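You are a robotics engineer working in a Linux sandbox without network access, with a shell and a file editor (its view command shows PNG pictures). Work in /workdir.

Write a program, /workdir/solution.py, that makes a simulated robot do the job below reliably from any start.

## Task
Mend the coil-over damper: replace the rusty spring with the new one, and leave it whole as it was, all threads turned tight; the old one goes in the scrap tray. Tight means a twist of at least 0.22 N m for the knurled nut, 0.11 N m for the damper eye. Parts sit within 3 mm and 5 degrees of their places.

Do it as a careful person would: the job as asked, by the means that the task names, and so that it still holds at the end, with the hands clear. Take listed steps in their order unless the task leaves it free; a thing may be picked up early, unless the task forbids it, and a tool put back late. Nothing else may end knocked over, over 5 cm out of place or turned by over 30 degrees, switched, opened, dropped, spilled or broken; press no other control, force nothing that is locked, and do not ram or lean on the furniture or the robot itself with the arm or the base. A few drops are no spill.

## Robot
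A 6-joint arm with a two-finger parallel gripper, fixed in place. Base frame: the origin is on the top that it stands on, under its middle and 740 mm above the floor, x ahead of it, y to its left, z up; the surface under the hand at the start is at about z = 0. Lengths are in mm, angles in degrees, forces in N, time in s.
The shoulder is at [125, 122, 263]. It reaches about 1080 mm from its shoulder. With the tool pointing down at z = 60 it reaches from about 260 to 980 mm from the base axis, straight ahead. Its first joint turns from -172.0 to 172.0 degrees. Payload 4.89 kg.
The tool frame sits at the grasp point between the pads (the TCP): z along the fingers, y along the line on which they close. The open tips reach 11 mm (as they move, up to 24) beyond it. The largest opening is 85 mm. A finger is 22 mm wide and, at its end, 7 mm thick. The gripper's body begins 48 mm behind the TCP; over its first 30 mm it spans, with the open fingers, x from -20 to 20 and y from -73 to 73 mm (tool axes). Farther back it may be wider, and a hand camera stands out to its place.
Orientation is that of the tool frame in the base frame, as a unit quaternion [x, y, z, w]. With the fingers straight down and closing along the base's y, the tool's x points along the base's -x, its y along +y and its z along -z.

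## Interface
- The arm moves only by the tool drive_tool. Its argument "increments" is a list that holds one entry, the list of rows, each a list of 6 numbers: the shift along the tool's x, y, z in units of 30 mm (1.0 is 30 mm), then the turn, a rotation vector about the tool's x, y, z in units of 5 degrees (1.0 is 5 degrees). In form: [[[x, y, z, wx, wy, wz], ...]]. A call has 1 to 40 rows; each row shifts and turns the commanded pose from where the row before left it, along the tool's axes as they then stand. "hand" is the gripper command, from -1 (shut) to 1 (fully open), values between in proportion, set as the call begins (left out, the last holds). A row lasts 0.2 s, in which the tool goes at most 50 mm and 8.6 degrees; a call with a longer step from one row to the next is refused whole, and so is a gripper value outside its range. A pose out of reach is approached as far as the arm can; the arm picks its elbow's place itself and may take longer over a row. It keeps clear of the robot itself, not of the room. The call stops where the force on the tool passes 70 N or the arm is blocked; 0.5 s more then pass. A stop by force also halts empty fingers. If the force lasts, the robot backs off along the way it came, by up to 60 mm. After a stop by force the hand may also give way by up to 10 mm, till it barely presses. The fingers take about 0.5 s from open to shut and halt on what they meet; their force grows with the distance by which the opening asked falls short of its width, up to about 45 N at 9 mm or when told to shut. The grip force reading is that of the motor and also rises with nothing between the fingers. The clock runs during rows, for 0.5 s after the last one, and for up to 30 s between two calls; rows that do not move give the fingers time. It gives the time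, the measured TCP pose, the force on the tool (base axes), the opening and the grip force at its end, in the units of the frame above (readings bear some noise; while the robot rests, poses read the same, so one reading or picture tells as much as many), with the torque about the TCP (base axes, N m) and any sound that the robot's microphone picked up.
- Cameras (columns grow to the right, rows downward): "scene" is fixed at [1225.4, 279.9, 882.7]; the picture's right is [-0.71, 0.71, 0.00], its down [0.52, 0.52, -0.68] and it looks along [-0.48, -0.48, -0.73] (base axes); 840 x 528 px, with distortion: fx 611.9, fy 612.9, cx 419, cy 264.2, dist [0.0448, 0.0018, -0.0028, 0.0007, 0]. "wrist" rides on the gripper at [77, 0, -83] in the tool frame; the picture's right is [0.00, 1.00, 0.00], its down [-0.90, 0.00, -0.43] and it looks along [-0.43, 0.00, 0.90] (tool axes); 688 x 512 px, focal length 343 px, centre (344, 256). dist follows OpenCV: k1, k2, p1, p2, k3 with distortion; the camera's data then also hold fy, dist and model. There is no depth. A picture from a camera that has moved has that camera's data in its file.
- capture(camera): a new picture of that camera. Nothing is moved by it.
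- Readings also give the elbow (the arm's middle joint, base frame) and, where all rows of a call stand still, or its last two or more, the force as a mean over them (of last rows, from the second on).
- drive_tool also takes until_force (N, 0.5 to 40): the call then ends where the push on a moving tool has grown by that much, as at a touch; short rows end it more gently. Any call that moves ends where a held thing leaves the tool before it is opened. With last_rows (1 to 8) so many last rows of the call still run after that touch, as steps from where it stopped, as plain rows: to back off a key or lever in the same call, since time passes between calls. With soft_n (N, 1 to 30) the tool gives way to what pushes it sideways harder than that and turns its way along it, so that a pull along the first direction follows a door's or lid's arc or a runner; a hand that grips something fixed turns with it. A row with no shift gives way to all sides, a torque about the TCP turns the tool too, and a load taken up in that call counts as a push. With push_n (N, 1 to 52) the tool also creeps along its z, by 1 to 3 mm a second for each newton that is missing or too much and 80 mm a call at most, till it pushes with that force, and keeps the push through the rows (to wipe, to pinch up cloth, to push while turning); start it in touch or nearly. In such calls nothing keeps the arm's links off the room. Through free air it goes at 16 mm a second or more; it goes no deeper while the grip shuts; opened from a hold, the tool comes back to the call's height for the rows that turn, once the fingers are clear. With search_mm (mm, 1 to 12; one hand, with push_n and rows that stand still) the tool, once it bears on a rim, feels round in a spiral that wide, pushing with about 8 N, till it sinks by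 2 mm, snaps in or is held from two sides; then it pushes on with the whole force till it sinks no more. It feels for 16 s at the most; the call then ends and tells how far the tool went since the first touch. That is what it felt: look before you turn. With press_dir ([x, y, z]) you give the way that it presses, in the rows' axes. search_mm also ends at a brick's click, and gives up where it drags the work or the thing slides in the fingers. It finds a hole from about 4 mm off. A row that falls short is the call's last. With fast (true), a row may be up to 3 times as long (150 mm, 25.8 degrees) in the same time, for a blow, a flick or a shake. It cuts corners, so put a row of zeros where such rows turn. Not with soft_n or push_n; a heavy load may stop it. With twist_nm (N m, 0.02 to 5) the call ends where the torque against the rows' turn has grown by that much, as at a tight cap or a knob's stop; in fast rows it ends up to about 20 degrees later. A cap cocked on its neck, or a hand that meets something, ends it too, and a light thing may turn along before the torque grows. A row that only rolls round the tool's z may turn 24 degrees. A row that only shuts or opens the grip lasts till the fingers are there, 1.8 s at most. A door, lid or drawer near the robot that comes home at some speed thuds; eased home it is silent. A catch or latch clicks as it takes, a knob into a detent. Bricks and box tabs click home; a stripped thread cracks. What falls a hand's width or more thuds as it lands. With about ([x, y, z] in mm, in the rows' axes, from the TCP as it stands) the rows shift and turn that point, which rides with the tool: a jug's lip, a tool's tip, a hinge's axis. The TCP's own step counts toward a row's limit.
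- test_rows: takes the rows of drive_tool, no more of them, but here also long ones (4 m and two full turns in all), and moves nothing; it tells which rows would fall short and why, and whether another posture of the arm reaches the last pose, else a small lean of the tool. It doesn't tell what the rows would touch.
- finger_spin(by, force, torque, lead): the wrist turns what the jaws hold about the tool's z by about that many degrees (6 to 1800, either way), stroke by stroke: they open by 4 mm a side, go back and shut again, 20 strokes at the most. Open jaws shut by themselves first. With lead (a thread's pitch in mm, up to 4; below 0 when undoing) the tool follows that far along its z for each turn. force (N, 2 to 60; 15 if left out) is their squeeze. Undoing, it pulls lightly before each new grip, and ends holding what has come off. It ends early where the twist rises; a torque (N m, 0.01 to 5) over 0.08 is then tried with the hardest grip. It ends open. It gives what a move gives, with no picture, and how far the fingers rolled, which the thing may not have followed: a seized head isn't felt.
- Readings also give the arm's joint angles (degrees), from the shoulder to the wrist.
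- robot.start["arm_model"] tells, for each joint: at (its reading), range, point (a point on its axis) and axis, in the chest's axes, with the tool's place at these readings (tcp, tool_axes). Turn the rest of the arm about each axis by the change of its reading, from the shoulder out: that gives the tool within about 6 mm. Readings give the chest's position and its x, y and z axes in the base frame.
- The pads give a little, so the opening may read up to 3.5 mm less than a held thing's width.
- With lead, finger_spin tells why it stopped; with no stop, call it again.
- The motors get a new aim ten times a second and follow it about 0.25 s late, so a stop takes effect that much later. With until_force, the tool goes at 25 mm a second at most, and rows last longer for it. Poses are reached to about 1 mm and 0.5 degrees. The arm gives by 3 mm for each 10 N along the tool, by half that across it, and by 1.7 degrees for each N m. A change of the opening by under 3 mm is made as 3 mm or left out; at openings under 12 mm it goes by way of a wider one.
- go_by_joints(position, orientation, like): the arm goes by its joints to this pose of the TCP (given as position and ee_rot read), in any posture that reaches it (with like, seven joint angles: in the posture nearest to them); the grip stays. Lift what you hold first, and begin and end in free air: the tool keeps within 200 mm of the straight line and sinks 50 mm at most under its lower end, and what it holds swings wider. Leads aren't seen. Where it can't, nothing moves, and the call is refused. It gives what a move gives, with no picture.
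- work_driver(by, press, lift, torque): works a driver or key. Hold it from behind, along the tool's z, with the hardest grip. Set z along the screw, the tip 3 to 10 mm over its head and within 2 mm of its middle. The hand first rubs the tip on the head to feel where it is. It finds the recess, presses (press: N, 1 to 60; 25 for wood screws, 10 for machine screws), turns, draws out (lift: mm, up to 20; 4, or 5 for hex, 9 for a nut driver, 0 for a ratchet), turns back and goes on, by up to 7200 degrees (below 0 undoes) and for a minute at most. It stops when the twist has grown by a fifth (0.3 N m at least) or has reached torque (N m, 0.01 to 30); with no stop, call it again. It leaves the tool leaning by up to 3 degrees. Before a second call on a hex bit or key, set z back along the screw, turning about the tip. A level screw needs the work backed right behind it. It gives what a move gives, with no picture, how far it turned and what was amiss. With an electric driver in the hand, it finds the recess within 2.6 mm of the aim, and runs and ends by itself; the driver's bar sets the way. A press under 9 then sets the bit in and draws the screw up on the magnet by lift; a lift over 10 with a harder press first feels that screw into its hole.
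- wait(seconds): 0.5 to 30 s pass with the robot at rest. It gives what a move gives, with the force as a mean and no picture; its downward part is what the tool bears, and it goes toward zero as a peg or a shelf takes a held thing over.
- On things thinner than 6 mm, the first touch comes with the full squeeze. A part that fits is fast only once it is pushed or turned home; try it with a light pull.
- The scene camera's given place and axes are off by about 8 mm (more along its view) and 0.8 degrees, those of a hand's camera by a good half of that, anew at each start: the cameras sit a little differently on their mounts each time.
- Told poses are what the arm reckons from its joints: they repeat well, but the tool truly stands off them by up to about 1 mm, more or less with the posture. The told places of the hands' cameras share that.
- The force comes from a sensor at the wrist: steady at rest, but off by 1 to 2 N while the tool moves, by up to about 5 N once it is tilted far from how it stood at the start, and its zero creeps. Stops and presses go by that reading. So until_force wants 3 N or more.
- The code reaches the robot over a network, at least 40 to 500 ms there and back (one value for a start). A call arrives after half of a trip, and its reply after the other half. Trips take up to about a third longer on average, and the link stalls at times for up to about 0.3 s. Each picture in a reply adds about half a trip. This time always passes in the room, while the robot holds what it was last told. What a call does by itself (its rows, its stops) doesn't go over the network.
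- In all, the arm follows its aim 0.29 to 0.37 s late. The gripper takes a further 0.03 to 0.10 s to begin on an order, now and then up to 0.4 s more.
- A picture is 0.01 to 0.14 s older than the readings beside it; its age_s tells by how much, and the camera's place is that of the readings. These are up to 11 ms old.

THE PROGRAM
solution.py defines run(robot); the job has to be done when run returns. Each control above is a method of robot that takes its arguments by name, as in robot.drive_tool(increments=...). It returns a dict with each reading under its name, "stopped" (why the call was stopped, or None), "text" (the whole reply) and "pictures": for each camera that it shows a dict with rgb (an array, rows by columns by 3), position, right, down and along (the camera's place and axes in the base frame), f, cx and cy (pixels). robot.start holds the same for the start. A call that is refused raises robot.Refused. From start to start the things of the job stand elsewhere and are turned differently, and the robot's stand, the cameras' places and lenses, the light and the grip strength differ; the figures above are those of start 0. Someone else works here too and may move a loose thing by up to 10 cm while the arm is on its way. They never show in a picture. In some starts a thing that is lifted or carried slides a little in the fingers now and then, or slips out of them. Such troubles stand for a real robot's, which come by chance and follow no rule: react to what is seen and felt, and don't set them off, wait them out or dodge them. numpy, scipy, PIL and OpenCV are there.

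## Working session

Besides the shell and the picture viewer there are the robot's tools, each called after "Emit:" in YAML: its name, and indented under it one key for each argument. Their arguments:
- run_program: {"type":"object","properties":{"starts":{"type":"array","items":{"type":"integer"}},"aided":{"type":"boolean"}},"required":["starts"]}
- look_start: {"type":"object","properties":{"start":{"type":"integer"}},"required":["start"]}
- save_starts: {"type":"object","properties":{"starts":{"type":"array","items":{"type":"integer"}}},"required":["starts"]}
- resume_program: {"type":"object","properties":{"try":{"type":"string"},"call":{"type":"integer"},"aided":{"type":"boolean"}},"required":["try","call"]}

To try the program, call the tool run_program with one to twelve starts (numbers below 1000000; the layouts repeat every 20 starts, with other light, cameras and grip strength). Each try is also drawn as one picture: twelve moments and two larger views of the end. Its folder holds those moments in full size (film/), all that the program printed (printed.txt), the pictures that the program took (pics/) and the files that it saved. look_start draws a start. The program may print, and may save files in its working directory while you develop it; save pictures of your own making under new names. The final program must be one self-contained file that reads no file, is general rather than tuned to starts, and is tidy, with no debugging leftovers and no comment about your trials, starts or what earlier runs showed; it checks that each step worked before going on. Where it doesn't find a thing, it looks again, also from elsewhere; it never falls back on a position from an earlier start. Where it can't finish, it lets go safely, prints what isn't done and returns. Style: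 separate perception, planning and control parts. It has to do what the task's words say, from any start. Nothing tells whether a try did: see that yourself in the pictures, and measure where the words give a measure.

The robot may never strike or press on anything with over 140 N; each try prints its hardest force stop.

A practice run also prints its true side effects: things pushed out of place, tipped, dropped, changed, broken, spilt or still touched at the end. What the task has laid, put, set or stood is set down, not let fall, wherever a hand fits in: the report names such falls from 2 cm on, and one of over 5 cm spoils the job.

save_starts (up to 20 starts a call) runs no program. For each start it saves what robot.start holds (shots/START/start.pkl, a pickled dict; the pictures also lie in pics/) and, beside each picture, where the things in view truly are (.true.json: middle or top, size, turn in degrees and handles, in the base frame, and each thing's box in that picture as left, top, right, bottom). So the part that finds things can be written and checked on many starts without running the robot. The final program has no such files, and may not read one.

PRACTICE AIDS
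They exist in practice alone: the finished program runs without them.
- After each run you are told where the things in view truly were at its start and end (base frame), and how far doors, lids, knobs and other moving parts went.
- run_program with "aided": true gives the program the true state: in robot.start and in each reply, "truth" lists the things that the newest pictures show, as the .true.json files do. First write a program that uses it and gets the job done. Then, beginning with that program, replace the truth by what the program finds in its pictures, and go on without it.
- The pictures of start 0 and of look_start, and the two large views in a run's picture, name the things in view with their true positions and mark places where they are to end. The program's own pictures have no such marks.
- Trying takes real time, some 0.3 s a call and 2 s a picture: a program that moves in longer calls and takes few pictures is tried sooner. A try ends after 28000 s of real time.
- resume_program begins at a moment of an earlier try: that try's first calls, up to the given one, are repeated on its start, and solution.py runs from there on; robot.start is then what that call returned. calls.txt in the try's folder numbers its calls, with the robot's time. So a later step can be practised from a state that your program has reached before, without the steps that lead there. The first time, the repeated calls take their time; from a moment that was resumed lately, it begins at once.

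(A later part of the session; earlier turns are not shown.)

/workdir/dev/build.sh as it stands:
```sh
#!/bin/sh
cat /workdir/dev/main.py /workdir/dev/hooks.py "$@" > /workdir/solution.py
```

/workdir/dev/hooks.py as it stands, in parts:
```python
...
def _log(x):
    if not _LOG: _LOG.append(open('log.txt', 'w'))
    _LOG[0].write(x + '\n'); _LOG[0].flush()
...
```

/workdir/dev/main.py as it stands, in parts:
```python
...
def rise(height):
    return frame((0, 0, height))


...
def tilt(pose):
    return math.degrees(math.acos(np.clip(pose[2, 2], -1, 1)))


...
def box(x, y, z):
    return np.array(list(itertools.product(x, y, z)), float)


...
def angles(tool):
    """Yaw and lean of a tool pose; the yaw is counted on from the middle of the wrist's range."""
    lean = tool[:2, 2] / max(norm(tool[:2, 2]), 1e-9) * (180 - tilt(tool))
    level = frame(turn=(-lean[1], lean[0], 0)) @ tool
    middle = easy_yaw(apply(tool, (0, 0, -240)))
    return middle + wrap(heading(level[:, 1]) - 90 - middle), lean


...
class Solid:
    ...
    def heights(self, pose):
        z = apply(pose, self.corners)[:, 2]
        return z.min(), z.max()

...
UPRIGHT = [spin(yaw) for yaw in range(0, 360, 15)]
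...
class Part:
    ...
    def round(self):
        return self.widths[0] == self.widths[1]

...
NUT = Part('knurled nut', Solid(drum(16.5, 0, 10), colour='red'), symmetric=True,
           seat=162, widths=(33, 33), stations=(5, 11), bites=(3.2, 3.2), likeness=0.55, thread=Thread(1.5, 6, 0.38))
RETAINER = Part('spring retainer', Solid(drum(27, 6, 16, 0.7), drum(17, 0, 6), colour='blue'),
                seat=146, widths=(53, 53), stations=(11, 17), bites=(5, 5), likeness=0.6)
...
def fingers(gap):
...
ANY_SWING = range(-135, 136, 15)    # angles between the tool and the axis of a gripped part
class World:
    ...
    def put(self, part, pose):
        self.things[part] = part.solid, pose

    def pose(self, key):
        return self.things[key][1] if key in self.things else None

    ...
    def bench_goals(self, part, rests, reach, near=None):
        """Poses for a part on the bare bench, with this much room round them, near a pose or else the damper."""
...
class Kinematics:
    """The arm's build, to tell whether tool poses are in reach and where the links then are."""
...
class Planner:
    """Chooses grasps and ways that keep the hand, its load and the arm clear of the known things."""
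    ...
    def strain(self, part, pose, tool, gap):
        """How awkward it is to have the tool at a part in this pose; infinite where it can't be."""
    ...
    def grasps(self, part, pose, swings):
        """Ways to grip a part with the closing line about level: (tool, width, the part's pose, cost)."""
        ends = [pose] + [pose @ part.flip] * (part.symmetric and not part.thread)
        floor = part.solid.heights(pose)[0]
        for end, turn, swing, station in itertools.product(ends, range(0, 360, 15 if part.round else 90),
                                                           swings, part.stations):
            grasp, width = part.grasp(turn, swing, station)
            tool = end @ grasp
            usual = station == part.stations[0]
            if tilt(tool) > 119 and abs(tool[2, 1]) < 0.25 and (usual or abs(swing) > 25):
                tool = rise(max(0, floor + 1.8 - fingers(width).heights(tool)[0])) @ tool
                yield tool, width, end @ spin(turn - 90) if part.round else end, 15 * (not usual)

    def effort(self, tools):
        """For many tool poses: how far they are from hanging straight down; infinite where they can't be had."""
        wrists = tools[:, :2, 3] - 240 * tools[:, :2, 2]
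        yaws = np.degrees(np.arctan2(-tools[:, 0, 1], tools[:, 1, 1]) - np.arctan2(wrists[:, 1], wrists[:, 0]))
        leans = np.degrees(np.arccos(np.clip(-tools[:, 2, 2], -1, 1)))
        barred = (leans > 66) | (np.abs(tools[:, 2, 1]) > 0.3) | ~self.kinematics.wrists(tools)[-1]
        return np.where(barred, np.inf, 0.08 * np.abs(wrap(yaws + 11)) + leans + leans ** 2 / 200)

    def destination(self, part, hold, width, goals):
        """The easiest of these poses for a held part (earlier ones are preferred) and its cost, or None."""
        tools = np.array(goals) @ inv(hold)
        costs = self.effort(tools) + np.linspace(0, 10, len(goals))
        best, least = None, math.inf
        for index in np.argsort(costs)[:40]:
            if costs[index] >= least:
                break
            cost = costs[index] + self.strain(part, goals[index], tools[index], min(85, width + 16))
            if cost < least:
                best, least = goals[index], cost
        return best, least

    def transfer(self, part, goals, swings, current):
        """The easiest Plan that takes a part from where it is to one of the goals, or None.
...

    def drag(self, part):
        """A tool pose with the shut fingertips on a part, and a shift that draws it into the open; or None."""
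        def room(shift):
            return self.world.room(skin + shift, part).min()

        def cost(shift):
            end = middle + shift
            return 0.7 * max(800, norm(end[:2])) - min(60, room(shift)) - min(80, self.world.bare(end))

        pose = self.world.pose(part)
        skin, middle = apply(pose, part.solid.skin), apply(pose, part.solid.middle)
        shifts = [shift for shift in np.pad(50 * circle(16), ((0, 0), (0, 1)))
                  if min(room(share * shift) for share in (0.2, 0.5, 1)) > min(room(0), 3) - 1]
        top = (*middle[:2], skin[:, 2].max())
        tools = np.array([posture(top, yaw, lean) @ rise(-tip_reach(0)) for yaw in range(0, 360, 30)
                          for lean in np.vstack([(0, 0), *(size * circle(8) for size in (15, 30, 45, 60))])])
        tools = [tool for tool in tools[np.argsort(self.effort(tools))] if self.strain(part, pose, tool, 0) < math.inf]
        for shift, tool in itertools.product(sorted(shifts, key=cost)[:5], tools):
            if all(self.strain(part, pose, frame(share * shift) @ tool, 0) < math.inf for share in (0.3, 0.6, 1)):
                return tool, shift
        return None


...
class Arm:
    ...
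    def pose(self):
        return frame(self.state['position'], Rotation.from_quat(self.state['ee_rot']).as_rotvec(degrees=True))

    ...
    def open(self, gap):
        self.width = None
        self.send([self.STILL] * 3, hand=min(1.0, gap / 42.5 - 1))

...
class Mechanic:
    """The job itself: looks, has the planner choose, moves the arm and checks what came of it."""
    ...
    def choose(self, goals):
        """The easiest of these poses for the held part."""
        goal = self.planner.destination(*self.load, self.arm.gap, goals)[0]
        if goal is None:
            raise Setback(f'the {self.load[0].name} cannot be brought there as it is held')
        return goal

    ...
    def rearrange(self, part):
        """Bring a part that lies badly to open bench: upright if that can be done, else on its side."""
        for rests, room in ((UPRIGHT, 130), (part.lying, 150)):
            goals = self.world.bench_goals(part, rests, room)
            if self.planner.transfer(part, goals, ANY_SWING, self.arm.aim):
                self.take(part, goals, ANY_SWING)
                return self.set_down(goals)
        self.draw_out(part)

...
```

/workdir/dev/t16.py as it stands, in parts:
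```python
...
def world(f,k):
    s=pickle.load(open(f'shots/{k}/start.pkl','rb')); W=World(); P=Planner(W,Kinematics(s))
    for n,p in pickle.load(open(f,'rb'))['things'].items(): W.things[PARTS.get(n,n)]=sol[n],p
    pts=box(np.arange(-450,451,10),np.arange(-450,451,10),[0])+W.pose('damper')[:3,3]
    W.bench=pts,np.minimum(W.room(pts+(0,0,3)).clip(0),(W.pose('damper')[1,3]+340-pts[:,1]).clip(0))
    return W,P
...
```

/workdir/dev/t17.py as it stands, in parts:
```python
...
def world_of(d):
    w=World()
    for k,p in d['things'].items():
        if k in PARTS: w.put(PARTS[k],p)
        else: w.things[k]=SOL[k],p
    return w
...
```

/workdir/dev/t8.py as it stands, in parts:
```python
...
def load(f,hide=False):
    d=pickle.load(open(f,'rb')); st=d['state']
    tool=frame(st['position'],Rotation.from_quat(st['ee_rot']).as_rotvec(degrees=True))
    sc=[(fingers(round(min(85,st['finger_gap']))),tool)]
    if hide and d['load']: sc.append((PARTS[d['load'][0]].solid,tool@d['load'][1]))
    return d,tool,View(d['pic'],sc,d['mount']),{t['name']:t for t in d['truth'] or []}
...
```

```bash
cd /workdir && awk '/== fit \(knurled/{f=1} f' runs/018_start19/log.txt | grep -v '^      #' | cut -c1-190 | head -90; echo ......; awk '/== fit \(knurled/{f=1} f' runs/018_start0/log.txt | grep -v '^      #' | cut -c1-190 | head -50; cat dev/t17.py dev/t8.py | head -60
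```

```text
== fit (knurled nut) at call 267
  transfer(knurled nut) -> None [0.0s]
== rearrange (knurled nut) at call 267
  transfer(knurled nut) -> None [0.1s]
  transfer(knurled nut) -> Plan(tool=<[666.9, -102.3, 25.9] yaw -15 lean [43.0, -12.0]> gap=59) [0.2s]
  transfer(knurled nut) -> Plan(tool=<[666.9, -102.3, 25.9] yaw -15 lean [43.0, -12.0]> gap=59) [0.2s]
  settle() -> (<[680.3, -105.8, 10.0] yaw -182 lean [-0.0, 0.0]>, 1.00) [0.0s]
  recheck(knurled nut) -> 0.17 [0.0s] TRUE [680.0, -105.0, 5.0] yaw 156.0 tilt 0 err [0.3, -0.8, -0.0]
  transfer(knurled nut) -> Plan(tool=<[666.7, -102.2, 25.9] yaw -15 lean [43.0, -12.0]> gap=59) [0.1s]
  settle() -> (<[680.6, -106.0, 10.0] yaw -177 lean [-0.0, 0.0]>, 1.00) [0.0s]
  recheck(knurled nut) -> 0.29 [0.0s] TRUE [680.0, -105.0, 5.0] yaw 156.0 tilt 0 err [0.6, -1.0, -0.0]
  measure_hold(knurled nut) -> <[1.5, 0.1, 22.6] head -90.0 tilt 46.2> [0.0s]
  check_hold(knurled nut) -> None [0.0s] TRUE [681.0, -105.0, 29.0] yaw 156.0 tilt 0 err [-0.3, -0.7, 0.1]
  take(knurled nut) -> None [0.5s] TRUE [681.0, -105.0, 29.0] yaw 156.0 tilt 0 err [-0.3, -0.7, 0.1]
  choose(knurled nut) -> <[644.8, -36.8, 16.5] head -105.0 tilt 90.0> [0.0s] TRUE [681.0, -105.0, 29.0] yaw 156.0 tilt 0 err [-0.3, -0.7, 0.1]
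  measure_hold(knurled nut) -> <[1.2, 0.1, 23.8] head -90.0 tilt 49.4> [0.0s]
  check_hold(knurled nut) -> None [0.0s] TRUE [640.0, -35.0, 56.0] yaw 83.0 tilt 89 err [-1.1, 0.2, 0.8]
  measure_hold(knurled nut) -> <[1.4, 0.1, 24.1] head -90.0 tilt 49.6> [0.0s]
  check_hold(knurled nut) -> None [0.1s] TRUE [640.0, -35.0, 33.0] yaw 102.0 tilt 86 err [-0.6, -0.1, 0.1]
  carry(knurled nut) -> None [0.2s] TRUE [641.0, -36.0, 31.0] yaw 102.0 tilt 86 err [-1.2, 0.1, 0.8]
  lower(knurled nut) -> True [0.0s] TRUE [641.0, -36.0, 17.0] yaw 102.0 tilt 86 err [-1.0, 0.2, 0.4] foot 0.9
  settle() -> (<[647.8, -36.6, 16.5] head -97.8 tilt 90.0>, 0.38) [0.0s]
  settle() -> (<[649.4, -25.7, 16.5] head -103.1 tilt 87.9>, 0.89) [0.0s]
  recheck(knurled nut) -> 12.43 [0.1s] TRUE [645.0, -24.0, 17.0] yaw 75.0 tilt 90 err [-0.4, -0.6, -0.3]
  rearrange(knurled nut) -> None [1.1s] TRUE [645.0, -24.0, 17.0] yaw 75.0 tilt 90 err [-0.4, -0.6, -0.3]
  transfer(knurled nut) -> None [0.0s]
== rearrange (knurled nut) at call 286
  transfer(knurled nut) -> Plan(tool=<[625.5, -20.1, 31.5] yaw -13 lean [42.0, -10.0]> gap=59) [0.8s]
  transfer(knurled nut) -> Plan(tool=<[625.5, -20.1, 31.5] yaw -13 lean [42.0, -10.0]> gap=59) [0.7s]
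  settle() -> (<[651.5, -25.8, 16.5] head -105.2 tilt 87.9>, 1.00) [0.0s]
  recheck(knurled nut) -> 2.78 [0.1s] TRUE [645.0, -24.0, 17.0] yaw 75.0 tilt 90 err [1.7, -0.5, -0.3]
  transfer(knurled nut) -> Plan(tool=<[627.8, -19.3, 31.5] yaw -15 lean [41.0, -11.0]> gap=59) [0.5s]
  settle() -> (<[651.6, -26.1, 16.5] head -106.4 tilt 87.9>, 0.97) [0.0s]
  recheck(knurled nut) -> 0.50 [0.1s] TRUE [645.0, -24.0, 17.0] yaw 75.0 tilt 90 err [1.8, -0.7, -0.3]
  measure_hold(knurled nut) -> <[-8.3, -0.0, 27.6] yaw -270 lean [45.0, 0.0]> [0.0s]
  check_hold(knurled nut) -> None [0.0s] TRUE [646.0, -24.0, 42.0] yaw 74.0 tilt 90 err [1.1, -0.4, -0.1]
  take(knurled nut) -> None [1.5s] TRUE [646.0, -24.0, 42.0] yaw 74.0 tilt 90 err [1.1, -0.4, -0.1]
  choose(knurled nut) -> <[670.0, -85.5, 0.0] head -105.0 tilt 0.0> [0.0s] TRUE [646.0, -24.0, 42.0] yaw 74.0 tilt 90 err [1.1, -0.4, -0.1]
  measure_hold(knurled nut) -> <[-7.5, -0.1, 26.8] yaw -270 lean [45.0, 0.0]> [0.0s]
  check_hold(knurled nut) -> None [0.1s] TRUE [670.0, -85.0, 46.0] yaw 35.0 tilt 178 err [-0.2, -0.1, 1.1]
  measure_hold(knurled nut) -> <[-7.1, -0.2, 26.3] yaw -270 lean [45.0, 0.0]> [0.0s]
  check_hold(knurled nut) -> None [0.0s] TRUE [670.0, -85.0, 20.0] yaw 35.0 tilt 178 err [0.1, -0.3, 1.8]
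  carry(knurled nut) -> None [0.2s] TRUE [670.0, -85.0, 19.0] yaw 35.0 tilt 178 err [0.2, -0.3, 1.8]
  lower(knurled nut) -> True [0.0s] TRUE [670.0, -85.0, 5.0] yaw 35.0 tilt 179 err [0.4, -0.2, 2.0] foot 2.0
  settle() -> (<[670.0, -85.4, 0.0] head -105.0 tilt 0.0>, 0.86) [0.0s]
  recheck(knurled nut) -> 0.44 [0.1s] TRUE [670.0, -85.0, 5.0] yaw 34.0 tilt 180 err [0.0, -0.4, 0.0]
  rearrange(knurled nut) -> None [2.5s] TRUE [670.0, -85.0, 5.0] yaw 34.0 tilt 180 err [0.0, -0.4, 0.0]
  transfer(knurled nut) -> Plan(tool=<[670.0, -85.4, 24.9] yaw -15 lean [0.0, -0.0]> gap=59) [0.1s]
  transfer(knurled nut) -> Plan(tool=<[670.0, -85.4, 24.9] yaw -15 lean [0.0, -0.0]> gap=59) [0.0s]
  settle() -> (<[670.3, -85.3, 0.0] head -105.2 tilt 0.0>, 1.00) [0.0s]
  recheck(knurled nut) -> 0.30 [0.1s] TRUE [670.0, -85.0, 5.0] yaw 34.0 tilt 180 err [0.3, -0.3, 0.0]
  transfer(knurled nut) -> Plan(tool=<[670.3, -85.3, 24.9] yaw -15 lean [0.0, 0.0]> gap=59) [0.0s]
  settle() -> (<[670.4, -85.3, 0.0] head -105.7 tilt 0.0>, 0.97) [0.0s]
  recheck(knurled nut) -> 0.12 [0.1s] TRUE [670.0, -85.0, 5.0] yaw 34.0 tilt 180 err [0.4, -0.3, 0.0]
  measure_hold(knurled nut) -> <[0.1, 0.1, 25.2] yaw 90 lean [-0.0, -0.0]> [0.0s]
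  check_hold(knurled nut) -> None [0.0s] TRUE [670.0, -85.0, 29.0] yaw 33.0 tilt 180 err [-0.1, -0.6, 0.7]
  take(knurled nut) -> None [0.3s] TRUE [670.0, -85.0, 29.0] yaw 33.0 tilt 180 err [-0.1, -0.6, 0.7]
  choose(knurled nut) -> <[760.0, -255.5, 171.0] head -120.3 tilt 0.0> [0.0s] TRUE [670.0, -85.0, 29.0] yaw 33.0 tilt 180 err [-0.1, -0.6, 0.7]
  measure_hold(knurled nut) -> <[-0.4, 0.2, 25.5] yaw 90 lean [-1.0, -0.0]> [0.0s]
  check_hold(knurled nut) -> None [0.1s] TRUE [760.0, -255.0, 221.0] yaw 180.0 tilt 179 err [0.5, -0.6, 0.3]
  measure_hold(knurled nut) -> <[-1.0, 0.2, 25.4] yaw 90 lean [-1.0, -0.0]> [0.0s]
  check_hold(knurled nut) -> None [0.0s] TRUE [760.0, -255.0, 196.0] yaw 180.0 tilt 179 err [0.2, -0.2, 0.6]
  carry(knurled nut) -> None [0.2s] TRUE [760.0, -255.0, 196.0] yaw -180.0 tilt 179 err [-0.4, -0.7, 0.7]
  lower(knurled nut) -> False [0.0s] TRUE [761.0, -255.0, 170.0] yaw -180.0 tilt 179 err [-0.8, -0.5, 0.3] foot 165.2
  choose(knurled nut) -> <[640.0, -35.5, 10.0] yaw 75 lean [-0.0, 0.0]> [0.0s] TRUE [760.0, -255.0, 202.0] yaw -180.0 tilt 179 err [-0.0, -0.1, 0.4]
  measure_hold(knurled nut) -> <[-0.2, 0.3, 15.2] head -90.0 tilt 0.7> [0.0s]
  check_hold(knurled nut) -> None [0.0s] TRUE [639.0, -35.0, 46.0] yaw 34.0 tilt 179 err [-0.3, 0.2, -0.1]
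  measure_hold(knurled nut) -> <[-0.2, 0.3, 15.4] head -90.0 tilt 0.7> [0.0s]
  check_hold(knurled nut) -> None [0.1s] TRUE [639.0, -35.0, 21.0] yaw 34.0 tilt 179 err [0.5, -0.5, -0.3]
  carry(knurled nut) -> None [0.2s] TRUE [639.0, -35.0, 21.0] yaw 34.0 tilt 179 err [0.5, -0.5, -0.2]
  lower(knurled nut) -> True [0.0s] TRUE [639.0, -35.0, 5.0] yaw 34.0 tilt 179 err [0.8, -0.5, 0.1] foot 0.0
  settle() -> (<[639.7, -35.7, 10.0] yaw 74 lean [-0.0, -0.0]>, 1.00) [0.0s]
  recheck(knurled nut) -> 0.19 [0.1s] TRUE [639.0, -35.0, 5.0] yaw 33.0 tilt 180 err [0.7, -0.7, 0.0]
  !! fit: the knurled nut finds no thread this way up
== recover () at call 333
  recover() -> None [0.0s]
== fit (knurled nut) at call 336
  transfer(knurled nut) -> None [0.0s]
== rearrange (knurled nut) at call 336
  transfer(knurled nut) -> None [0.1s]
  transfer(knurled nut) -> Plan(tool=<[653.3, -39.3, 25.9] yaw -15 lean [-43.0, 12.0]> gap=59) [0.2s]
  transfer(knurled nut) -> Plan(tool=<[653.3, -39.3, 25.9] yaw -15 lean [-43.0, 12.0]> gap=59) [0.2s]
  settle() -> (<[639.3, -35.8, 10.0] yaw 73 lean [0.0, -0.0]>, 0.89) [0.0s]
  recheck(knurled nut) -> 0.40 [0.1s] TRUE [639.0, -35.0, 5.0] yaw 33.0 tilt 180 err [0.3, -0.8, 0.0]
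  transfer(knurled nut) -> Plan(tool=<[652.9, -39.4, 25.9] yaw -15 lean [-43.0, 12.0]> gap=59) [0.2s]
  settle() -> (<[639.2, -35.9, 10.0] yaw 76 lean [-0.0, -0.0]>, 0.82) [0.0s]
  recheck(knurled nut) -> 0.18 [0.1s] TRUE [639.0, -35.0, 5.0] yaw 33.0 tilt 180 err [0.2, -0.9, 0.0]
  measure_hold(knurled nut) -> <[0.8, -0.1, 20.3] head -90.0 tilt 44.7> [0.0s]
  check_hold(knurled nut) -> None [0.0s] TRUE [639.0, -36.0, 29.0] yaw 33.0 tilt 180 err [-0.0, 0.0, 2.5]
  take(knurled nut) -> None [0.6s] TRUE [639.0, -36.0, 29.0] yaw 33.0 tilt 180 err [-0.0, 0.0, 2.5]
......
== fit (knurled nut) at call 271
  transfer(knurled nut) -> None [0.0s]
== rearrange (knurled nut) at call 271
  transfer(knurled nut) -> None [0.1s]
  transfer(knurled nut) -> Plan(tool=<[764.9, -8.9, 25.9] yaw -15 lean [-43.0, 12.0]> gap=59) [0.2s]
  transfer(knurled nut) -> Plan(tool=<[764.9, -8.9, 25.9] yaw -15 lean [-43.0, 12.0]> gap=59) [0.1s]
  settle() -> (<[751.9, -5.3, 10.0] yaw -178 lean [-0.0, 0.0]>, 0.82) [0.0s]
  recheck(knurled nut) -> 0.61 [0.1s] TRUE [751.0, -5.0, 5.0] yaw 146.0 tilt 0 err [0.9, -0.3, 0.0]
  transfer(knurled nut) -> Plan(tool=<[765.5, -9.0, 25.9] yaw -15 lean [-43.0, 12.0]> gap=59) [0.2s]
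  settle() -> (<[751.9, -5.1, 10.0] yaw -180 lean [-0.0, 0.0]>, 0.70) [0.0s]
  recheck(knurled nut) -> 0.25 [0.1s] TRUE [751.0, -5.0, 5.0] yaw 146.0 tilt 0 err [0.9, -0.1, 0.0]
  measure_hold(knurled nut) -> <[-0.9, -0.0, 17.4] head -90.0 tilt 44.8> [0.0s]
  check_hold(knurled nut) -> None [0.0s] TRUE [751.0, -5.0, 30.0] yaw 147.0 tilt 0 err [0.9, -0.5, 1.6]
  take(knurled nut) -> None [0.6s] TRUE [751.0, -5.0, 30.0] yaw 147.0 tilt 0 err [0.9, -0.5, 1.6]
  choose(knurled nut) -> <[765.3, 35.0, 16.5] head -90.0 tilt 90.0> [0.0s] TRUE [751.0, -5.0, 30.0] yaw 147.0 tilt 0 err [0.9, -0.5, 1.6]
  measure_hold(knurled nut) -> <[-1.6, 0.0, 18.2] head -90.0 tilt 44.8> [0.0s]
  check_hold(knurled nut) -> None [0.0s] TRUE [770.0, 35.0, 55.0] yaw 89.0 tilt 90 err [-0.8, -0.1, 1.0]
  measure_hold(knurled nut) -> <[-2.1, 0.1, 18.8] head -90.0 tilt 44.8> [0.0s]
  check_hold(knurled nut) -> None [0.0s] TRUE [769.0, 36.0, 31.0] yaw 89.0 tilt 90 err [0.5, -0.1, 0.2]
  carry(knurled nut) -> None [0.2s] TRUE [769.0, 35.0, 31.0] yaw 89.0 tilt 90 err [-0.3, 0.2, 0.1]
  lower(knurled nut) -> True [0.0s] TRUE [769.0, 35.0, 17.0] yaw 89.0 tilt 90 err [-0.3, -0.0, -0.0] foot 0.5
  settle() -> (<[765.0, 33.7, 16.5] head -90.0 tilt 90.0>, 1.00) [0.0s]
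  recheck(knurled nut) -> 1.79 [0.0s] TRUE [769.0, 34.0, 17.0] yaw 90.0 tilt 90 err [1.0, -0.3, -0.5]
  rearrange(knurled nut) -> None [1.1s] TRUE [769.0, 34.0, 17.0] yaw 90.0 tilt 90 err [1.0, -0.3, -0.5]
  transfer(knurled nut) -> None [0.0s]
== rearrange (knurled nut) at call 290
  transfer(knurled nut) -> None [0.5s]
  transfer(knurled nut) -> Plan(tool=<[770.0, 33.7, 36.4] yaw 0 lean [-0.0, -0.0]> gap=59) [0.1s]
  transfer(knurled nut) -> Plan(tool=<[770.0, 33.7, 36.4] yaw 0 lean [-0.0, -0.0]> gap=59) [0.1s]
  settle() -> (<[764.3, 33.5, 16.5] head -90.4 tilt 90.0>, 1.00) [0.0s]
  recheck(knurled nut) -> 0.82 [0.0s] TRUE [769.0, 34.0, 17.0] yaw 90.0 tilt 90 err [0.3, -0.5, -0.5]
  transfer(knurled nut) -> Plan(tool=<[769.3, 33.5, 36.4] yaw -0 lean [0.0, -0.0]> gap=59) [0.1s]
  settle() -> (<[764.3, 33.8, 16.5] head -90.3 tilt 90.0>, 0.94) [0.0s]
  recheck(knurled nut) -> 0.33 [0.1s] TRUE [769.0, 34.0, 17.0] yaw 90.0 tilt 90 err [0.3, -0.2, -0.5]
  measure_hold(knurled nut) -> <[5.3, 0.0, 20.4] head -90.0 tilt 90.3> [0.0s]
  check_hold(knurled nut) -> None [0.0s] TRUE [768.0, 33.0, 41.0] yaw 90.0 tilt 90 err [1.2, 0.5, -0.5]
  take(knurled nut) -> None [0.4s] TRUE [768.0, 33.0, 41.0] yaw 90.0 tilt 90 err [1.2, 0.5, -0.5]
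  choose(knurled nut) -> <[765.3, 35.0, 16.5] head -90.0 tilt 90.0> [0.0s] TRUE [768.0, 33.0, 41.0] yaw 90.0 tilt 90 err [1.2, 0.5, -0.5]
  measure_hold(knurled nut) -> <[5.6, -0.1, 20.2] head -90.0 tilt 90.3> [0.0s]
  check_hold(knurled nut) -> None [0.0s] TRUE [770.0, 35.0, 58.0] yaw 92.0 tilt 89 err [0.4, 0.4, -0.7]
  measure_hold(knurled nut) -> <[5.5, -0.1, 20.2] head -90.0 tilt 90.4> [0.0s]
  check_hold(knurled nut) -> None [0.0s] TRUE [770.0, 35.0, 32.0] yaw 92.0 tilt 89 err [1.1, -0.4, 0.0]
  carry(knurled nut) -> None [0.1s] TRUE [770.0, 35.0, 33.0] yaw 92.0 tilt 89 err [1.2, -0.4, -0.8]
  lower(knurled nut) -> True [0.0s] TRUE [770.0, 35.0, 17.0] yaw 92.0 tilt 89 err [0.5, 0.2, -0.7] foot -0.2
  settle() -> (<[765.2, 44.1, 16.5] head -90.4 tilt 90.0>, 1.00) [0.0s]
  recheck(knurled nut) -> 8.95 [0.1s] TRUE [770.0, 44.0, 17.0] yaw -90.0 tilt 90 err [0.2, 0.1, -0.5]
  rearrange(knurled nut) -> None [1.2s] TRUE [770.0, 44.0, 17.0] yaw -90.0 tilt 90 err [0.2, 0.1, -0.5]
  transfer(knurled nut) -> None [0.0s]
== rearrange (knurled nut) at call 309
  transfer(knurled nut) -> None [0.5s]
import sys; sys.path.insert(0,'dev')
from t8 import *
import json
SOL={'damper':DAMPER,'tray':TRAY,'leaflet':LEAFLET,'spacer':SPACER}
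def world_of(d):
    w=World()
    for k,p in d['things'].items():
        if k in PARTS: w.put(PARTS[k],p)
        else: w.things[k]=SOL[k],p
    return w
if __name__=='__main__':
  class Mk(Mechanic):
    def __init__(s,w): s.world=w
  for run,true,lo,hi in (('017_start46',frame((1030.5,-155,0)),47,120),('016_start46',frame((1030.5,-155,0)),32,100)):
    tray=true
    for i in range(lo,hi):
        d,tool,v,T=load(f'runs/{run}/v{i:03d}.pkl')
        if abs(tool[2,3]-330)>3: continue
        w=world_of(d); w.things['tray']=TRAY,tray
        m=Mk(w); r=m.track_tray([v]); tray=w.pose('tray')
        print(run,i,r,np.round(tray[:2,3]),round(heading(tray[:,0])), round(fit_tray([v],tray,w.bodies('tray'))[1],2))
import sys,pickle,glob,time
sys.path.insert(0,'dev')
from main import *
PARTS={p.name:p for p in (EYE,NUT,RETAINER,OLD_SPRING,NEW_SPRING)}
def load(f,hide=False):
    d=pickle.load(open(f,'rb')); st=d['state']
    tool=frame(st['position'],Rotation.from_quat(st['ee_rot']).as_rotvec(degrees=True))
    sc=[(fingers(round(min(85,st['finger_gap']))),tool)]
    if hide and d['load']: sc.append((PARTS[d['load'][0]].solid,tool@d['load'][1]))
    return d,tool,View(d['pic'],sc,d['mount']),{t['name']:t for t in d['truth'] or []}
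if __name__=='__main__':
  for r in sys.argv[1:]:
    for f in sorted(glob.glob(f'runs/{r}/v*.pkl')):
        d,tool,v,T=load(f)
        if not d['load']: continue
        part=PARTS[d['load'][0]]; t=time.time(); h=measure_hold(v,part,tool,d['load'][1])
        tr=T.get(part.name)
        out=f"{f[5:]} {part.name} err {np.round(apply(tool@h,part.solid.middle)-tr['centre'],1)} tilt {tilt(tool@h):.1f}/{tr.get('tilt')} {time.time()-t:.2f}"
        if part is OLD_SPRING and 'scrap tray' in T:
            d['load']=(part.name,h); v=View(d['pic'],v.screens+[(part.solid,tool@h)],d['mount'])
            p=find_tray([v],d['things']['tray'][:3,3],140,[])
            out+=f" z {tool[2,3]:.0f} tray {None if p is None else np.round(p[:2,3]-T['scrap tray'].get('top',T['scrap tray'].get('centre'))[:2])}"
        print(out)
```

```bash
cd /workdir && cp dev/main.py dev/main_v5.py && python - <<'EOF'
import re
s=open('dev/main.py').read()
def rep(a,b):
    global s
    assert s.count(a)==1,(a,s.count(a))
    s=s.replace(a,b)
rep("stations=(5, 11), bites=(3.2, 3.2), likeness=0.55","stations=(5, 16), bites=(3.2, 9), likeness=0.55")
rep("(usual or abs(swing) > 25)","(usual or abs(swing) > 40)")
rep('''    def destination(self, part, hold, width, goals):
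        """The easiest of these poses for a held part (earlier ones are preferred) and its cost, or None."""
        tools = np.array(goals) @ inv(hold)
''','''    def destination(self, part, hold, width, goals, spare=0):
        """The easiest of these poses for a held part (earlier ones are preferred) and its cost, or None.
        It will do if the part can be brought to within the spare height of it."""
        tools = rise(spare) @ np.array(goals) @ inv(hold)
''')
rep('''    def drag(self, part):
''','''    def can_stand_up(self, part, pose):
        """Whether a part that lies in this pose can be gripped in such a way that it can be stood up."""
        return any(self.effort(tool[None])[0] + self.strain(part, pose, tool, min(85, width + 26)) < math.inf
                   for tool, width, _, _ in self.grasps(part, pose, (-45, 45)))

    def drag(self, part):
''')
rep("self.planner.destination(*self.load, self.arm.gap, goals)[0]","self.planner.destination(*self.load, self.arm.gap, goals, spare=3)[0]")
rep('''        for rests, room in ((UPRIGHT, 130), (part.lying, 150)):
            goals = self.world.bench_goals(part, rests, room)
            if self.planner.transfer(part, goals, ANY_SWING, self.arm.aim):
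''','''        world, planner = self.world, self.planner
        lying = (goal for goal in world.bench_goals(part, part.lying, 150) if planner.can_stand_up(part, goal))
        for goals in map(list, (world.bench_goals(part, UPRIGHT, 130), lying)):
            if goals and planner.transfer(part, goals, ANY_SWING, self.arm.aim):
''')
open('dev/main.py','w').write(s)
EOF
cat > dev/t19.py <<'EOF'
import sys; sys.path.insert(0,'dev')
from t17 import *
start=pickle.load(open(glob.glob('shots/0/start.pkl')[0],'rb'))
for run in ('018_start0','018_start17','018_start12','018_start19'):
    for f in sorted(glob.glob(f'runs/{run}/v*.pkl')):
        d=pickle.load(open(f,'rb'))
        if 'knurled nut' in d['things'] and tilt(d['things']['knurled nut'])>170 and 'spring retainer' in d['things'] and d['things']['spring retainer'][2,3]>100: break
    d,tool,v,T=load(f)
    st=pickle.load(open(f"shots/{run.split('start')[1]}/start.pkl",'rb'))
    w=world_of(d); line=np.arange(-450,451,10); pts=box(line,line,[0])+(*w.pose('damper')[:2,3],0); w.bench=pts,np.full(len(pts),200.)
    p=Planner(w,Kinematics(st))
    t=time.time()
    allg=w.bench_goals(NUT,NUT.lying,150); goals=[g for g in allg if p.can_stand_up(NUT,g)]
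    print(run,f[-8:],len(allg),len(goals),round(time.time()-t,1))
    plan=p.transfer(NUT,goals,ANY_SWING,tool); print(' grip',plan.tool[:3,3].round(1),angles(plan.tool),'hold',plan.hold[:3,3].round(1), fingers(33).heights(plan.tool))
    g=p.destination(NUT,plan.hold,33,goals,3)[0]; print(' rim at',g[:3,3].round(1),angles(g@inv(plan.hold)), fingers(33).heights(g@inv(plan.hold)))
    w.put(NUT,g); up=w.bench_goals(NUT,UPRIGHT,130)
    plan=p.transfer(NUT,up,ANY_SWING,tool); print(' grip',plan.tool[:3,3].round(1),angles(plan.tool),'hold',plan.hold[:3,3].round(1), fingers(33).heights(plan.tool))
    g=p.destination(NUT,plan.hold,33,up,3)[0]; print(' up at',g[:3,3].round(1),angles(g@inv(plan.hold)), fingers(33).heights(g@inv(plan.hold)))
EOF
ls shots; python dev/t19.py
```

```text
0
1
10
11
12
13
14
15
16
17
18
19
2
3
4
5
6
7
8
9
018_start0 v018.pkl 192 158 1.1
 grip [761.   -7.8  25.9] (-15.000000004455293, array([-43.46666217,  11.64685702])) hold [-4.2  0.  18.3] (np.float64(1.8000003731083432), np.float64(83.91766512656962))
 rim at [675.3  75.   16.5] (5.329070518200751e-15, array([ 4.50000000e+01, -9.53531271e-15])) (np.float64(2.3578643799198993), np.float64(84.47552910470063))
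 grip [701.3  75.   26.5] (-9.769962616701378e-15, array([-4.50000000e+01, -1.10218212e-14])) hold [11.3  0.  25.4] (np.float64(2.357864376269049), np.float64(84.47552910104977))
 up at [760.3  15.    0. ] (-15.00000000000001, array([ 43.46666218, -11.64685703])) (np.float64(1.8578643762690632), np.float64(83.97552910104977))
018_start17 v018.pkl 192 148 1.0
 grip [ 304.3 -632.5   25.9] (-75.00000001004292, array([-11.64685707,  43.46666225])) hold [-4.2  0.  18.3] (np.float64(1.8000000658442517), np.float64(83.91766477562027))
 rim at [ 142.2 -607.8   16.5] (-90.00000000000001, array([-1.58307131e-14, -4.50000000e+01])) (np.float64(2.357864361727408), np.float64(84.47552908650815))
 grip [ 142.2 -633.8   26.5] (-90.00000000000001, array([-2.7554553e-15,  4.5000000e+01])) hold [11.3  0.  25.4] (np.float64(2.357864376269049), np.float64(84.47552910104977))
 up at [ 582.2 -562.8    0. ] (-59.99999999999998, array([ 22.5       , -38.97114317])) (np.float64(1.8578643762691023), np.float64(83.97552910104982))
018_start12 v018.pkl 192 192 0.7
 grip [650.3  -2.4  25.9] (-15.000000002373243, array([ 43.4666622 , -11.64685703])) hold [ 4.2 -0.  18.3] (np.float64(1.8000002834667903), np.float64(83.91766500731418))
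 rim at [614.5  45.2  16.5] (-6.217248937900877e-15, array([-4.50000000e+01,  1.47250119e-14])) (np.float64(2.3578643735795666), np.float64(84.47552909836031))
 grip [588.5  45.2  26.5] (-1.687538997430238e-14, array([ 4.50000000e+01, -1.32994956e-30])) hold [-11.3   0.   25.4] (np.float64(2.357864376269049), np.float64(84.47552910104977))
 up at [619.5  25.2   0. ] (-5.329070518200751e-15, array([-4.50000000e+01,  1.10218212e-14])) (np.float64(1.857864376269145), np.float64(83.97552910104987))
018_start19 v018.pkl 192 190 0.8
 grip [ 670.8 -103.3   25.9] (-15.000000001790681, array([ 43.46666217, -11.64685702])) hold [ 4.2 -0.  18.3] (np.float64(1.8000002812615072), np.float64(83.91766502127301))
 rim at [614.8 -56.8  16.5] (-15.0, array([-43.46666218,  11.64685703])) (np.float64(2.357864378795025), np.float64(84.47552910357577))
 grip [589.7 -50.1  26.5] (-15.000000000000025, array([ 43.46666218, -11.64685703])) hold [-11.3  -0.   25.4] (np.float64(2.357864376269049), np.float64(84.47552910104977))
 up at [630.  -65.5   0. ] (-30.000000000000057, array([-38.97114317,  22.5       ])) (np.float64(1.8578643762690241), np.float64(83.97552910104974))
```

```bash
cd /workdir && cp dev/flip.py dev/flip_eye.py && cat > dev/flip.py <<'EOF'


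# ---- development only: have the nut really turned over
_remove = Mechanic.remove; _did = set()
def _remove2(s, part):
    _remove(s, part)
    if part is NUT and 'n' not in _did:
        _did.add('n'); s.world.put(NUT, s.world.pose(NUT) @ NUT.flip); _log('  ** belief flipped')
Mechanic.remove = _remove2
EOF
sh dev/build.sh dev/flip.py && python -c "import solution"
```

```text
(no output)
```

Emit:
run_program:
  starts: [0,17,19,12,5,8]
  aided: true

```text
start 0: the program ran to its end; ended at 838 s after 498 calls; force stops 0; side effects: none; picture: runs/019_start0/film.png
truly, at the start (base frame, mm): new spring middle [620.0, -234.0, 45.0], turned -122.0 degrees; spring retainer middle [810.0, -155.0, 154.0], turned 180.0 degrees; knurled nut middle [810.0, -155.0, 167.0], turned -180.0 degrees; damper eye middle [810.0, -155.0, 194.0], turned 180.0 degrees; rusty spring middle [810.0, -155.0, 107.0], turned 180.0 degrees; scrap tray top [1030.0, -155.0, 4.0], turned 180.0 degrees
truly, at the end (base frame, mm): new spring middle [810.0, -155.0, 107.0], turned -122.0 degrees; spring retainer middle [810.0, -155.0, 154.0], turned 165.0 degrees; knurled nut middle [810.0, -155.0, 167.0], turned -63.0 degrees; damper eye middle [810.0, -155.0, 194.0], turned -177.0 degrees; rusty spring middle [1009.0, -156.0, 49.0], turned -180.0 degrees; scrap tray top [1030.0, -155.0, 4.0], turned -180.0 degrees
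Setback: the knurled nut finds no thread this way up.
The damper is mended and the rusty spring is scrapped.

start 17: the program ran to its end; ended at 852 s after 507 calls; force stops 0; side effects: none; picture: runs/019_start17/film.png
truly, at the start (base frame, mm): new spring middle [317.0, -496.0, 45.0], turned -144.0 degrees; spring retainer middle [463.0, -682.0, 154.0], turned 135.0 degrees; knurled nut middle [463.0, -682.0, 167.0], turned 135.0 degrees; damper eye middle [463.0, -682.0, 194.0], turned 135.0 degrees; rusty spring middle [463.0, -682.0, 107.0], turned 135.0 degrees; scrap tray top [619.0, -838.0, 4.0], turned 135.0 degrees
truly, at the end (base frame, mm): new spring middle [462.0, -681.0, 107.0], turned -158.0 degrees; spring retainer middle [463.0, -682.0, 154.0], turned 120.0 degrees; knurled nut middle [463.0, -682.0, 167.0], turned -86.0 degrees; damper eye middle [463.0, -682.0, 194.0], turned 135.0 degrees; rusty spring middle [617.0, -840.0, 49.0], turned 150.0 degrees
Setback: the knurled nut finds no thread this way up.
The damper is mended and the rusty spring is scrapped.

start 19: the program ran to its end; ended at 820 s after 494 calls; force stops 0; side effects: none; picture: runs/019_start19/film.png
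truly, at the start (base frame, mm): new spring middle [814.0, -69.0, 45.0], turned -93.0 degrees; spring retainer middle [760.0, -255.0, 154.0], turned 180.0 degrees; knurled nut middle [760.0, -255.0, 167.0], turned -180.0 degrees; damper eye middle [760.0, -255.0, 194.0], turned 180.0 degrees; rusty spring middle [760.0, -255.0, 107.0], turned 180.0 degrees; scrap tray top [980.0, -255.0, 4.0], turned 180.0 degrees
truly, at the end (base frame, mm): new spring middle [761.0, -255.0, 107.0], turned -111.0 degrees; spring retainer middle [760.0, -255.0, 154.0], turned -180.0 degrees; knurled nut middle [760.0, -255.0, 167.0], turned -67.0 degrees; damper eye middle [760.0, -255.0, 194.0], turned -178.0 degrees; rusty spring middle [982.0, -255.0, 49.0], turned -180.0 degrees
Setback: the knurled nut finds no thread this way up.
The damper is mended and the rusty spring is scrapped.

start 12: the program ran to its end; ended at 853 s after 447 calls; force stops 0; side effects: none; picture: runs/019_start12/film.png
truly, at the start (base frame, mm): new spring middle [790.0, -37.0, 45.0], turned 141.0 degrees; spring retainer middle [760.0, -155.0, 154.0], turned 180.0 degrees; knurled nut middle [760.0, -155.0, 167.0], turned -180.0 degrees; damper eye middle [760.0, -155.0, 194.0], turned 180.0 degrees; rusty spring middle [760.0, -155.0, 107.0], turned 180.0 degrees; scrap tray top [980.0, -155.0, 4.0], turned 180.0 degrees
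truly, at the end (base frame, mm): new spring middle [760.0, -155.0, 107.0], turned 126.0 degrees; spring retainer middle [760.0, -155.0, 154.0], turned 165.0 degrees; knurled nut middle [760.0, -155.0, 167.0], turned -51.0 degrees; damper eye middle [760.0, -155.0, 194.0], turned 180.0 degrees; rusty spring middle [983.0, -156.0, 49.0], turned 180.0 degrees; leaflet middle [638.0, -373.0, 133.0], turned 171.0 degrees
Setback: the knurled nut is not where it was.
The damper is mended and the rusty spring is scrapped.

start 5: the program ran to its end; ended at 891 s after 521 calls; force stops 0; side effects: none; picture: runs/019_start5/film.png
truly, at the start (base frame, mm): new spring middle [680.0, -186.0, 45.0], turned 88.0 degrees; spring retainer middle [810.0, -155.0, 154.0], turned 180.0 degrees; knurled nut middle [810.0, -155.0, 167.0], turned -180.0 degrees; damper eye middle [810.0, -155.0, 194.0], turned 180.0 degrees; rusty spring middle [810.0, -155.0, 107.0], turned 180.0 degrees; scrap tray top [1030.0, -155.0, 4.0], turned 180.0 degrees
truly, at the end (base frame, mm): new spring middle [810.0, -156.0, 107.0], turned 91.0 degrees; spring retainer middle [810.0, -155.0, 154.0], turned -180.0 degrees; knurled nut middle [810.0, -155.0, 167.0], turned -13.0 degrees; damper eye middle [810.0, -155.0, 194.0], turned -180.0 degrees; rusty spring middle [1005.0, -155.0, 49.0], turned 179.0 degrees; scrap tray top [1030.0, -155.0, 4.0], turned 180.0 degrees; leaflet middle [712.0, -404.0, 133.0], turned -165.0 degrees
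Setback: the part slipped out of the fingers.
Setback: the knurled nut is not where it was.
Setback: the knurled nut finds no thread this way up.
The damper is mended and the rusty spring is scrapped.

start 8: the program ran to its end; ended at 1154 s after 654 calls; force stops 0; side effects: none; picture: runs/019_start8/film.png
truly, at the start (base frame, mm): new spring middle [265.0, -485.0, 45.0], turned -49.0 degrees; spring retainer middle [463.0, -682.0, 154.0], turned 135.0 degrees; knurled nut middle [463.0, -682.0, 167.0], turned 135.0 degrees; damper eye middle [463.0, -682.0, 194.0], turned 135.0 degrees; rusty spring middle [463.0, -682.0, 107.0], turned 135.0 degrees; scrap tray top [619.0, -838.0, 4.0], turned 135.0 degrees
truly, at the end (base frame, mm): new spring middle [464.0, -682.0, 107.0], turned -48.0 degrees; spring retainer middle [464.0, -682.0, 154.0], turned 135.0 degrees; knurled nut middle [463.0, -682.0, 167.0], turned -116.0 degrees; damper eye middle [463.0, -682.0, 194.0], turned 135.0 degrees; rusty spring middle [620.0, -839.0, 49.0], turned 150.0 degrees
Setback: the knurled nut finds no thread this way up.
Setback: the part slipped out of the fingers.
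Setback: the fingers did not close on the part.
Setback: the thread of the knurled nut did not take.
Setback: the knurled nut finds no thread this way up.
The damper is mended and the rusty spring is scrapped.
```

```bash
cd /workdir && for s in 12 5 8; do echo "#### $s"; grep -v '^      #' runs/019_start$s/log.txt | grep -n -B7 -A7 '!! \(recheck\|take\|start_thread\|carry\|check_hold\)' | cut -c1-175; done
```

```text
#### 12
170-  settle() -> (<[634.6, 67.7, 16.5] head -89.3 tilt 90.0>, 0.75) [0.0s]
171-  recheck(knurled nut) -> 0.75 [0.0s] TRUE [639.0, 68.0, 17.0] yaw 90.0 tilt 90 err [0.6, -0.2, -0.5]
172-  transfer(knurled nut) -> Plan(tool=<[660.6, 68.0, 26.5] yaw 1 lean [-45.0, -1.0]> gap=59) [0.5s]
173-  settle() -> (<[634.5, 67.4, 16.5] head -88.9 tilt 90.0>, 0.48) [0.0s]
174-  settle() -> (<[633.4, 67.9, 17.2] head -89.3 tilt 94.7>, 0.63) [0.0s]
175-  settle() -> (<[643.0, 65.6, -0.0] head 0.0 tilt 0.0>, 0.18) [0.0s]
176-  find_body() -> (<[643.0, 65.6, -0.0] head 0.0 tilt 0.0>, 0.18) [0.0s]
177:  !! recheck: the knurled nut is not where it was
178:  !! take: the knurled nut is not where it was
179-  !! rearrange: the knurled nut is not where it was
180-  !! fit: the knurled nut is not where it was
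181-== recover () at call 256
182-  recover() -> None [0.0s]
183-== fit (knurled nut) at call 259
184-  settle() -> (<[976.8, -163.4, -0.0] head -4.9 tilt 0.0>, 0.68) [0.0s]
185-  settle() -> (<[977.0, -163.7, -0.0] head -4.8 tilt 0.0>, 0.66) [0.0s]
#### 5
39-  transfer(knurled nut) -> Plan(tool=<[809.7, -154.8, 186.9] yaw -16 lean [0.0, -0.0]> gap=59) [0.0s]
40-== unscrew (knurled nut) at call 92
41-  unscrew(knurled nut) -> <[0.0, 0.0, 24.9] yaw 0 lean [-0.0, 0.0]> [0.1s] TRUE [810.0, -155.0, 179.0] yaw -93.0 tilt 0 err [-0.3, 0.2, -3.0]
42-  measure_hold(knurled nut) -> <[-0.3, 0.1, 25.3] yaw -0 lean [-0.0, -0.0]> [0.0s]
43-  check_hold(knurled nut) -> None [0.0s] TRUE [810.0, -155.0, 202.0] yaw -93.0 tilt 0 err [-0.4, 0.1, -0.5]
44-  take(knurled nut) -> None [0.3s] TRUE [810.0, -155.0, 202.0] yaw -93.0 tilt 0 err [-0.4, 0.1, -0.5]
45-  choose(knurled nut) -> <[779.7, -4.8, 0.0] head 0.0 tilt 0.0> [0.0s] TRUE [810.0, -155.0, 202.0] yaw -93.0 tilt 0 err [-0.4, 0.1, -0.5]
46:  !! carry: the part slipped out of the fingers
47-  !! remove: the part slipped out of the fingers
48-== recover () at call 143
49-  recover() -> None [0.0s]
50-== remove (knurled nut) at call 147
51-  settle() -> (<[1028.9, -153.7, -0.0] head -0.2 tilt 0.0>, 0.72) [0.0s]
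52-  settle() -> (<[1029.1, -153.8, -0.0] head -0.3 tilt 0.0>, 0.76) [0.0s]
53-  find_tray() -> None [0.1s]
--
172-  check_hold(knurled nut) -> None [0.0s] TRUE [810.0, 34.0, 30.0] yaw 58.0 tilt 85 err [-0.5, 0.7, 2.3]
173-  carry(knurled nut) -> None [0.1s] TRUE [810.0, 34.0, 30.0] yaw 58.0 tilt 85 err [-0.6, 0.7, 2.3]
174-  lower(knurled nut) -> True [0.0s] TRUE [810.0, 35.0, 17.0] yaw 57.0 tilt 85 err [0.0, 0.3, 2.3] foot 2.8
175-  settle() -> (<[815.6, 29.6, 16.5] head -142.0 tilt 90.0>, 0.27) [0.0s]
176-  settle() -> (<[814.8, 29.0, 16.5] head -141.9 tilt 89.4>, 0.42) [0.0s]
177-  settle() -> (<[809.6, 20.4, -0.0] head -0.2 tilt 0.0>, 0.19) [0.0s]
178-  find_body() -> (<[809.6, 20.4, -0.0] head -0.2 tilt 0.0>, 0.19) [0.0s]
179:  !! recheck: the knurled nut is not where it was
180-  !! rearrange: the knurled nut is not where it was
181-  !! fit: the knurled nut is not where it was
182-== recover () at call 251
183-  recover() -> None [0.0s]
184-== fit (knurled nut) at call 254
185-  settle() -> (<[1030.2, -155.9, -0.0] head 0.2 tilt 0.0>, 0.65) [0.0s]
186-  settle() -> (<[1030.3, -155.9, -0.0] head 0.1 tilt 0.0>, 0.62) [0.0s]
#### 8
236-  transfer(knurled nut) -> Plan(tool=<[566.5, -515.1, 25.9] yaw -45 lean [32.0, -32.0]> gap=59) [0.1s]
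237-  settle() -> (<[573.1, -522.1, 10.0] yaw 27 lean [-0.0, 0.0]>, 0.89) [0.0s]
238-  recheck(knurled nut) -> 0.47 [0.0s] TRUE [574.0, -523.0, 5.0] yaw -33.0 tilt 179 err [-0.9, 0.9, -0.0]
239-  measure_hold(knurled nut) -> <[5.0, -0.0, 17.9] head -90.0 tilt 46.1> [0.0s]
240-  check_hold(knurled nut) -> None [0.0s] TRUE [573.0, -523.0, 29.0] yaw -33.0 tilt 180 err [-0.5, 1.0, 0.9]
241-  take(knurled nut) -> None [0.4s] TRUE [573.0, -523.0, 29.0] yaw -33.0 tilt 180 err [-0.5, 1.0, 0.9]
242-  choose(knurled nut) -> <[573.2, -527.2, 16.5] head 180.0 tilt 90.0> [0.0s] TRUE [573.0, -523.0, 29.0] yaw -33.0 tilt 180 err [-0.5, 1.0, 0.9]
243:  !! carry: the part slipped out of the fingers
244-  !! rearrange: the part slipped out of the fingers
245-  !! fit: the part slipped out of the fingers
246-== recover () at call 314
247-  recover() -> None [0.0s]
248-== fit (knurled nut) at call 318
249-  settle() -> (<[618.6, -840.6, -0.0] head 135.7 tilt 0.0>, 0.77) [0.0s]
250-  settle() -> (<[618.5, -840.7, -0.0] head 135.7 tilt 0.0>, 0.77) [0.0s]
--
299-  choose(knurled nut) -> <[463.2, -682.2, 171.0] head -75.4 tilt 0.0> [0.0s] TRUE [463.0, -682.0, 203.0] yaw 112.0 tilt 180 err [-0.1, 0.2, -0.6]
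300-  measure_hold(knurled nut) -> <[-0.1, 0.1, 24.8] yaw -0 lean [-0.0, -0.0]> [0.0s]
301-  check_hold(knurled nut) -> None [0.0s] TRUE [463.0, -682.0, 222.0] yaw 112.0 tilt 180 err [0.3, -0.0, -0.2]
302-  measure_hold(knurled nut) -> <[-0.5, 0.2, 25.0] yaw -0 lean [0.0, -0.0]> [0.0s]
303-  check_hold(knurled nut) -> None [0.0s] TRUE [463.0, -683.0, 196.0] yaw 112.0 tilt 180 err [0.2, 0.5, -0.1]
304-  carry(knurled nut) -> None [0.1s] TRUE [463.0, -683.0, 196.0] yaw 112.0 tilt 179 err [0.1, 0.7, -0.4]
305-  lower(knurled nut) -> True [0.0s] TRUE [463.0, -683.0, 175.0] yaw 112.0 tilt 180 err [-0.2, 0.4, -0.3] foot 169.6
306:  !! start_thread: the thread of the knurled nut did not take
307-  !! fit: the thread of the knurled nut did not take
308-== recover () at call 409
309-  choose(knurled nut) -> <[333.2, -612.2, 0.0] head -66.1 tilt 0.0> [0.0s] TRUE [464.0, -683.0, 203.0] yaw 148.0 tilt 179 err [-1.1, 0.6, -0.6]
310-  lower(knurled nut) -> True [0.0s] TRUE [333.0, -612.0, 5.0] yaw -47.0 tilt 180 err [0.3, 0.1, -0.6] foot -0.7
311-  put_aside() -> None [0.1s]
312-  recover() -> None [0.1s]
313-== fit (knurled nut) at call 416
```

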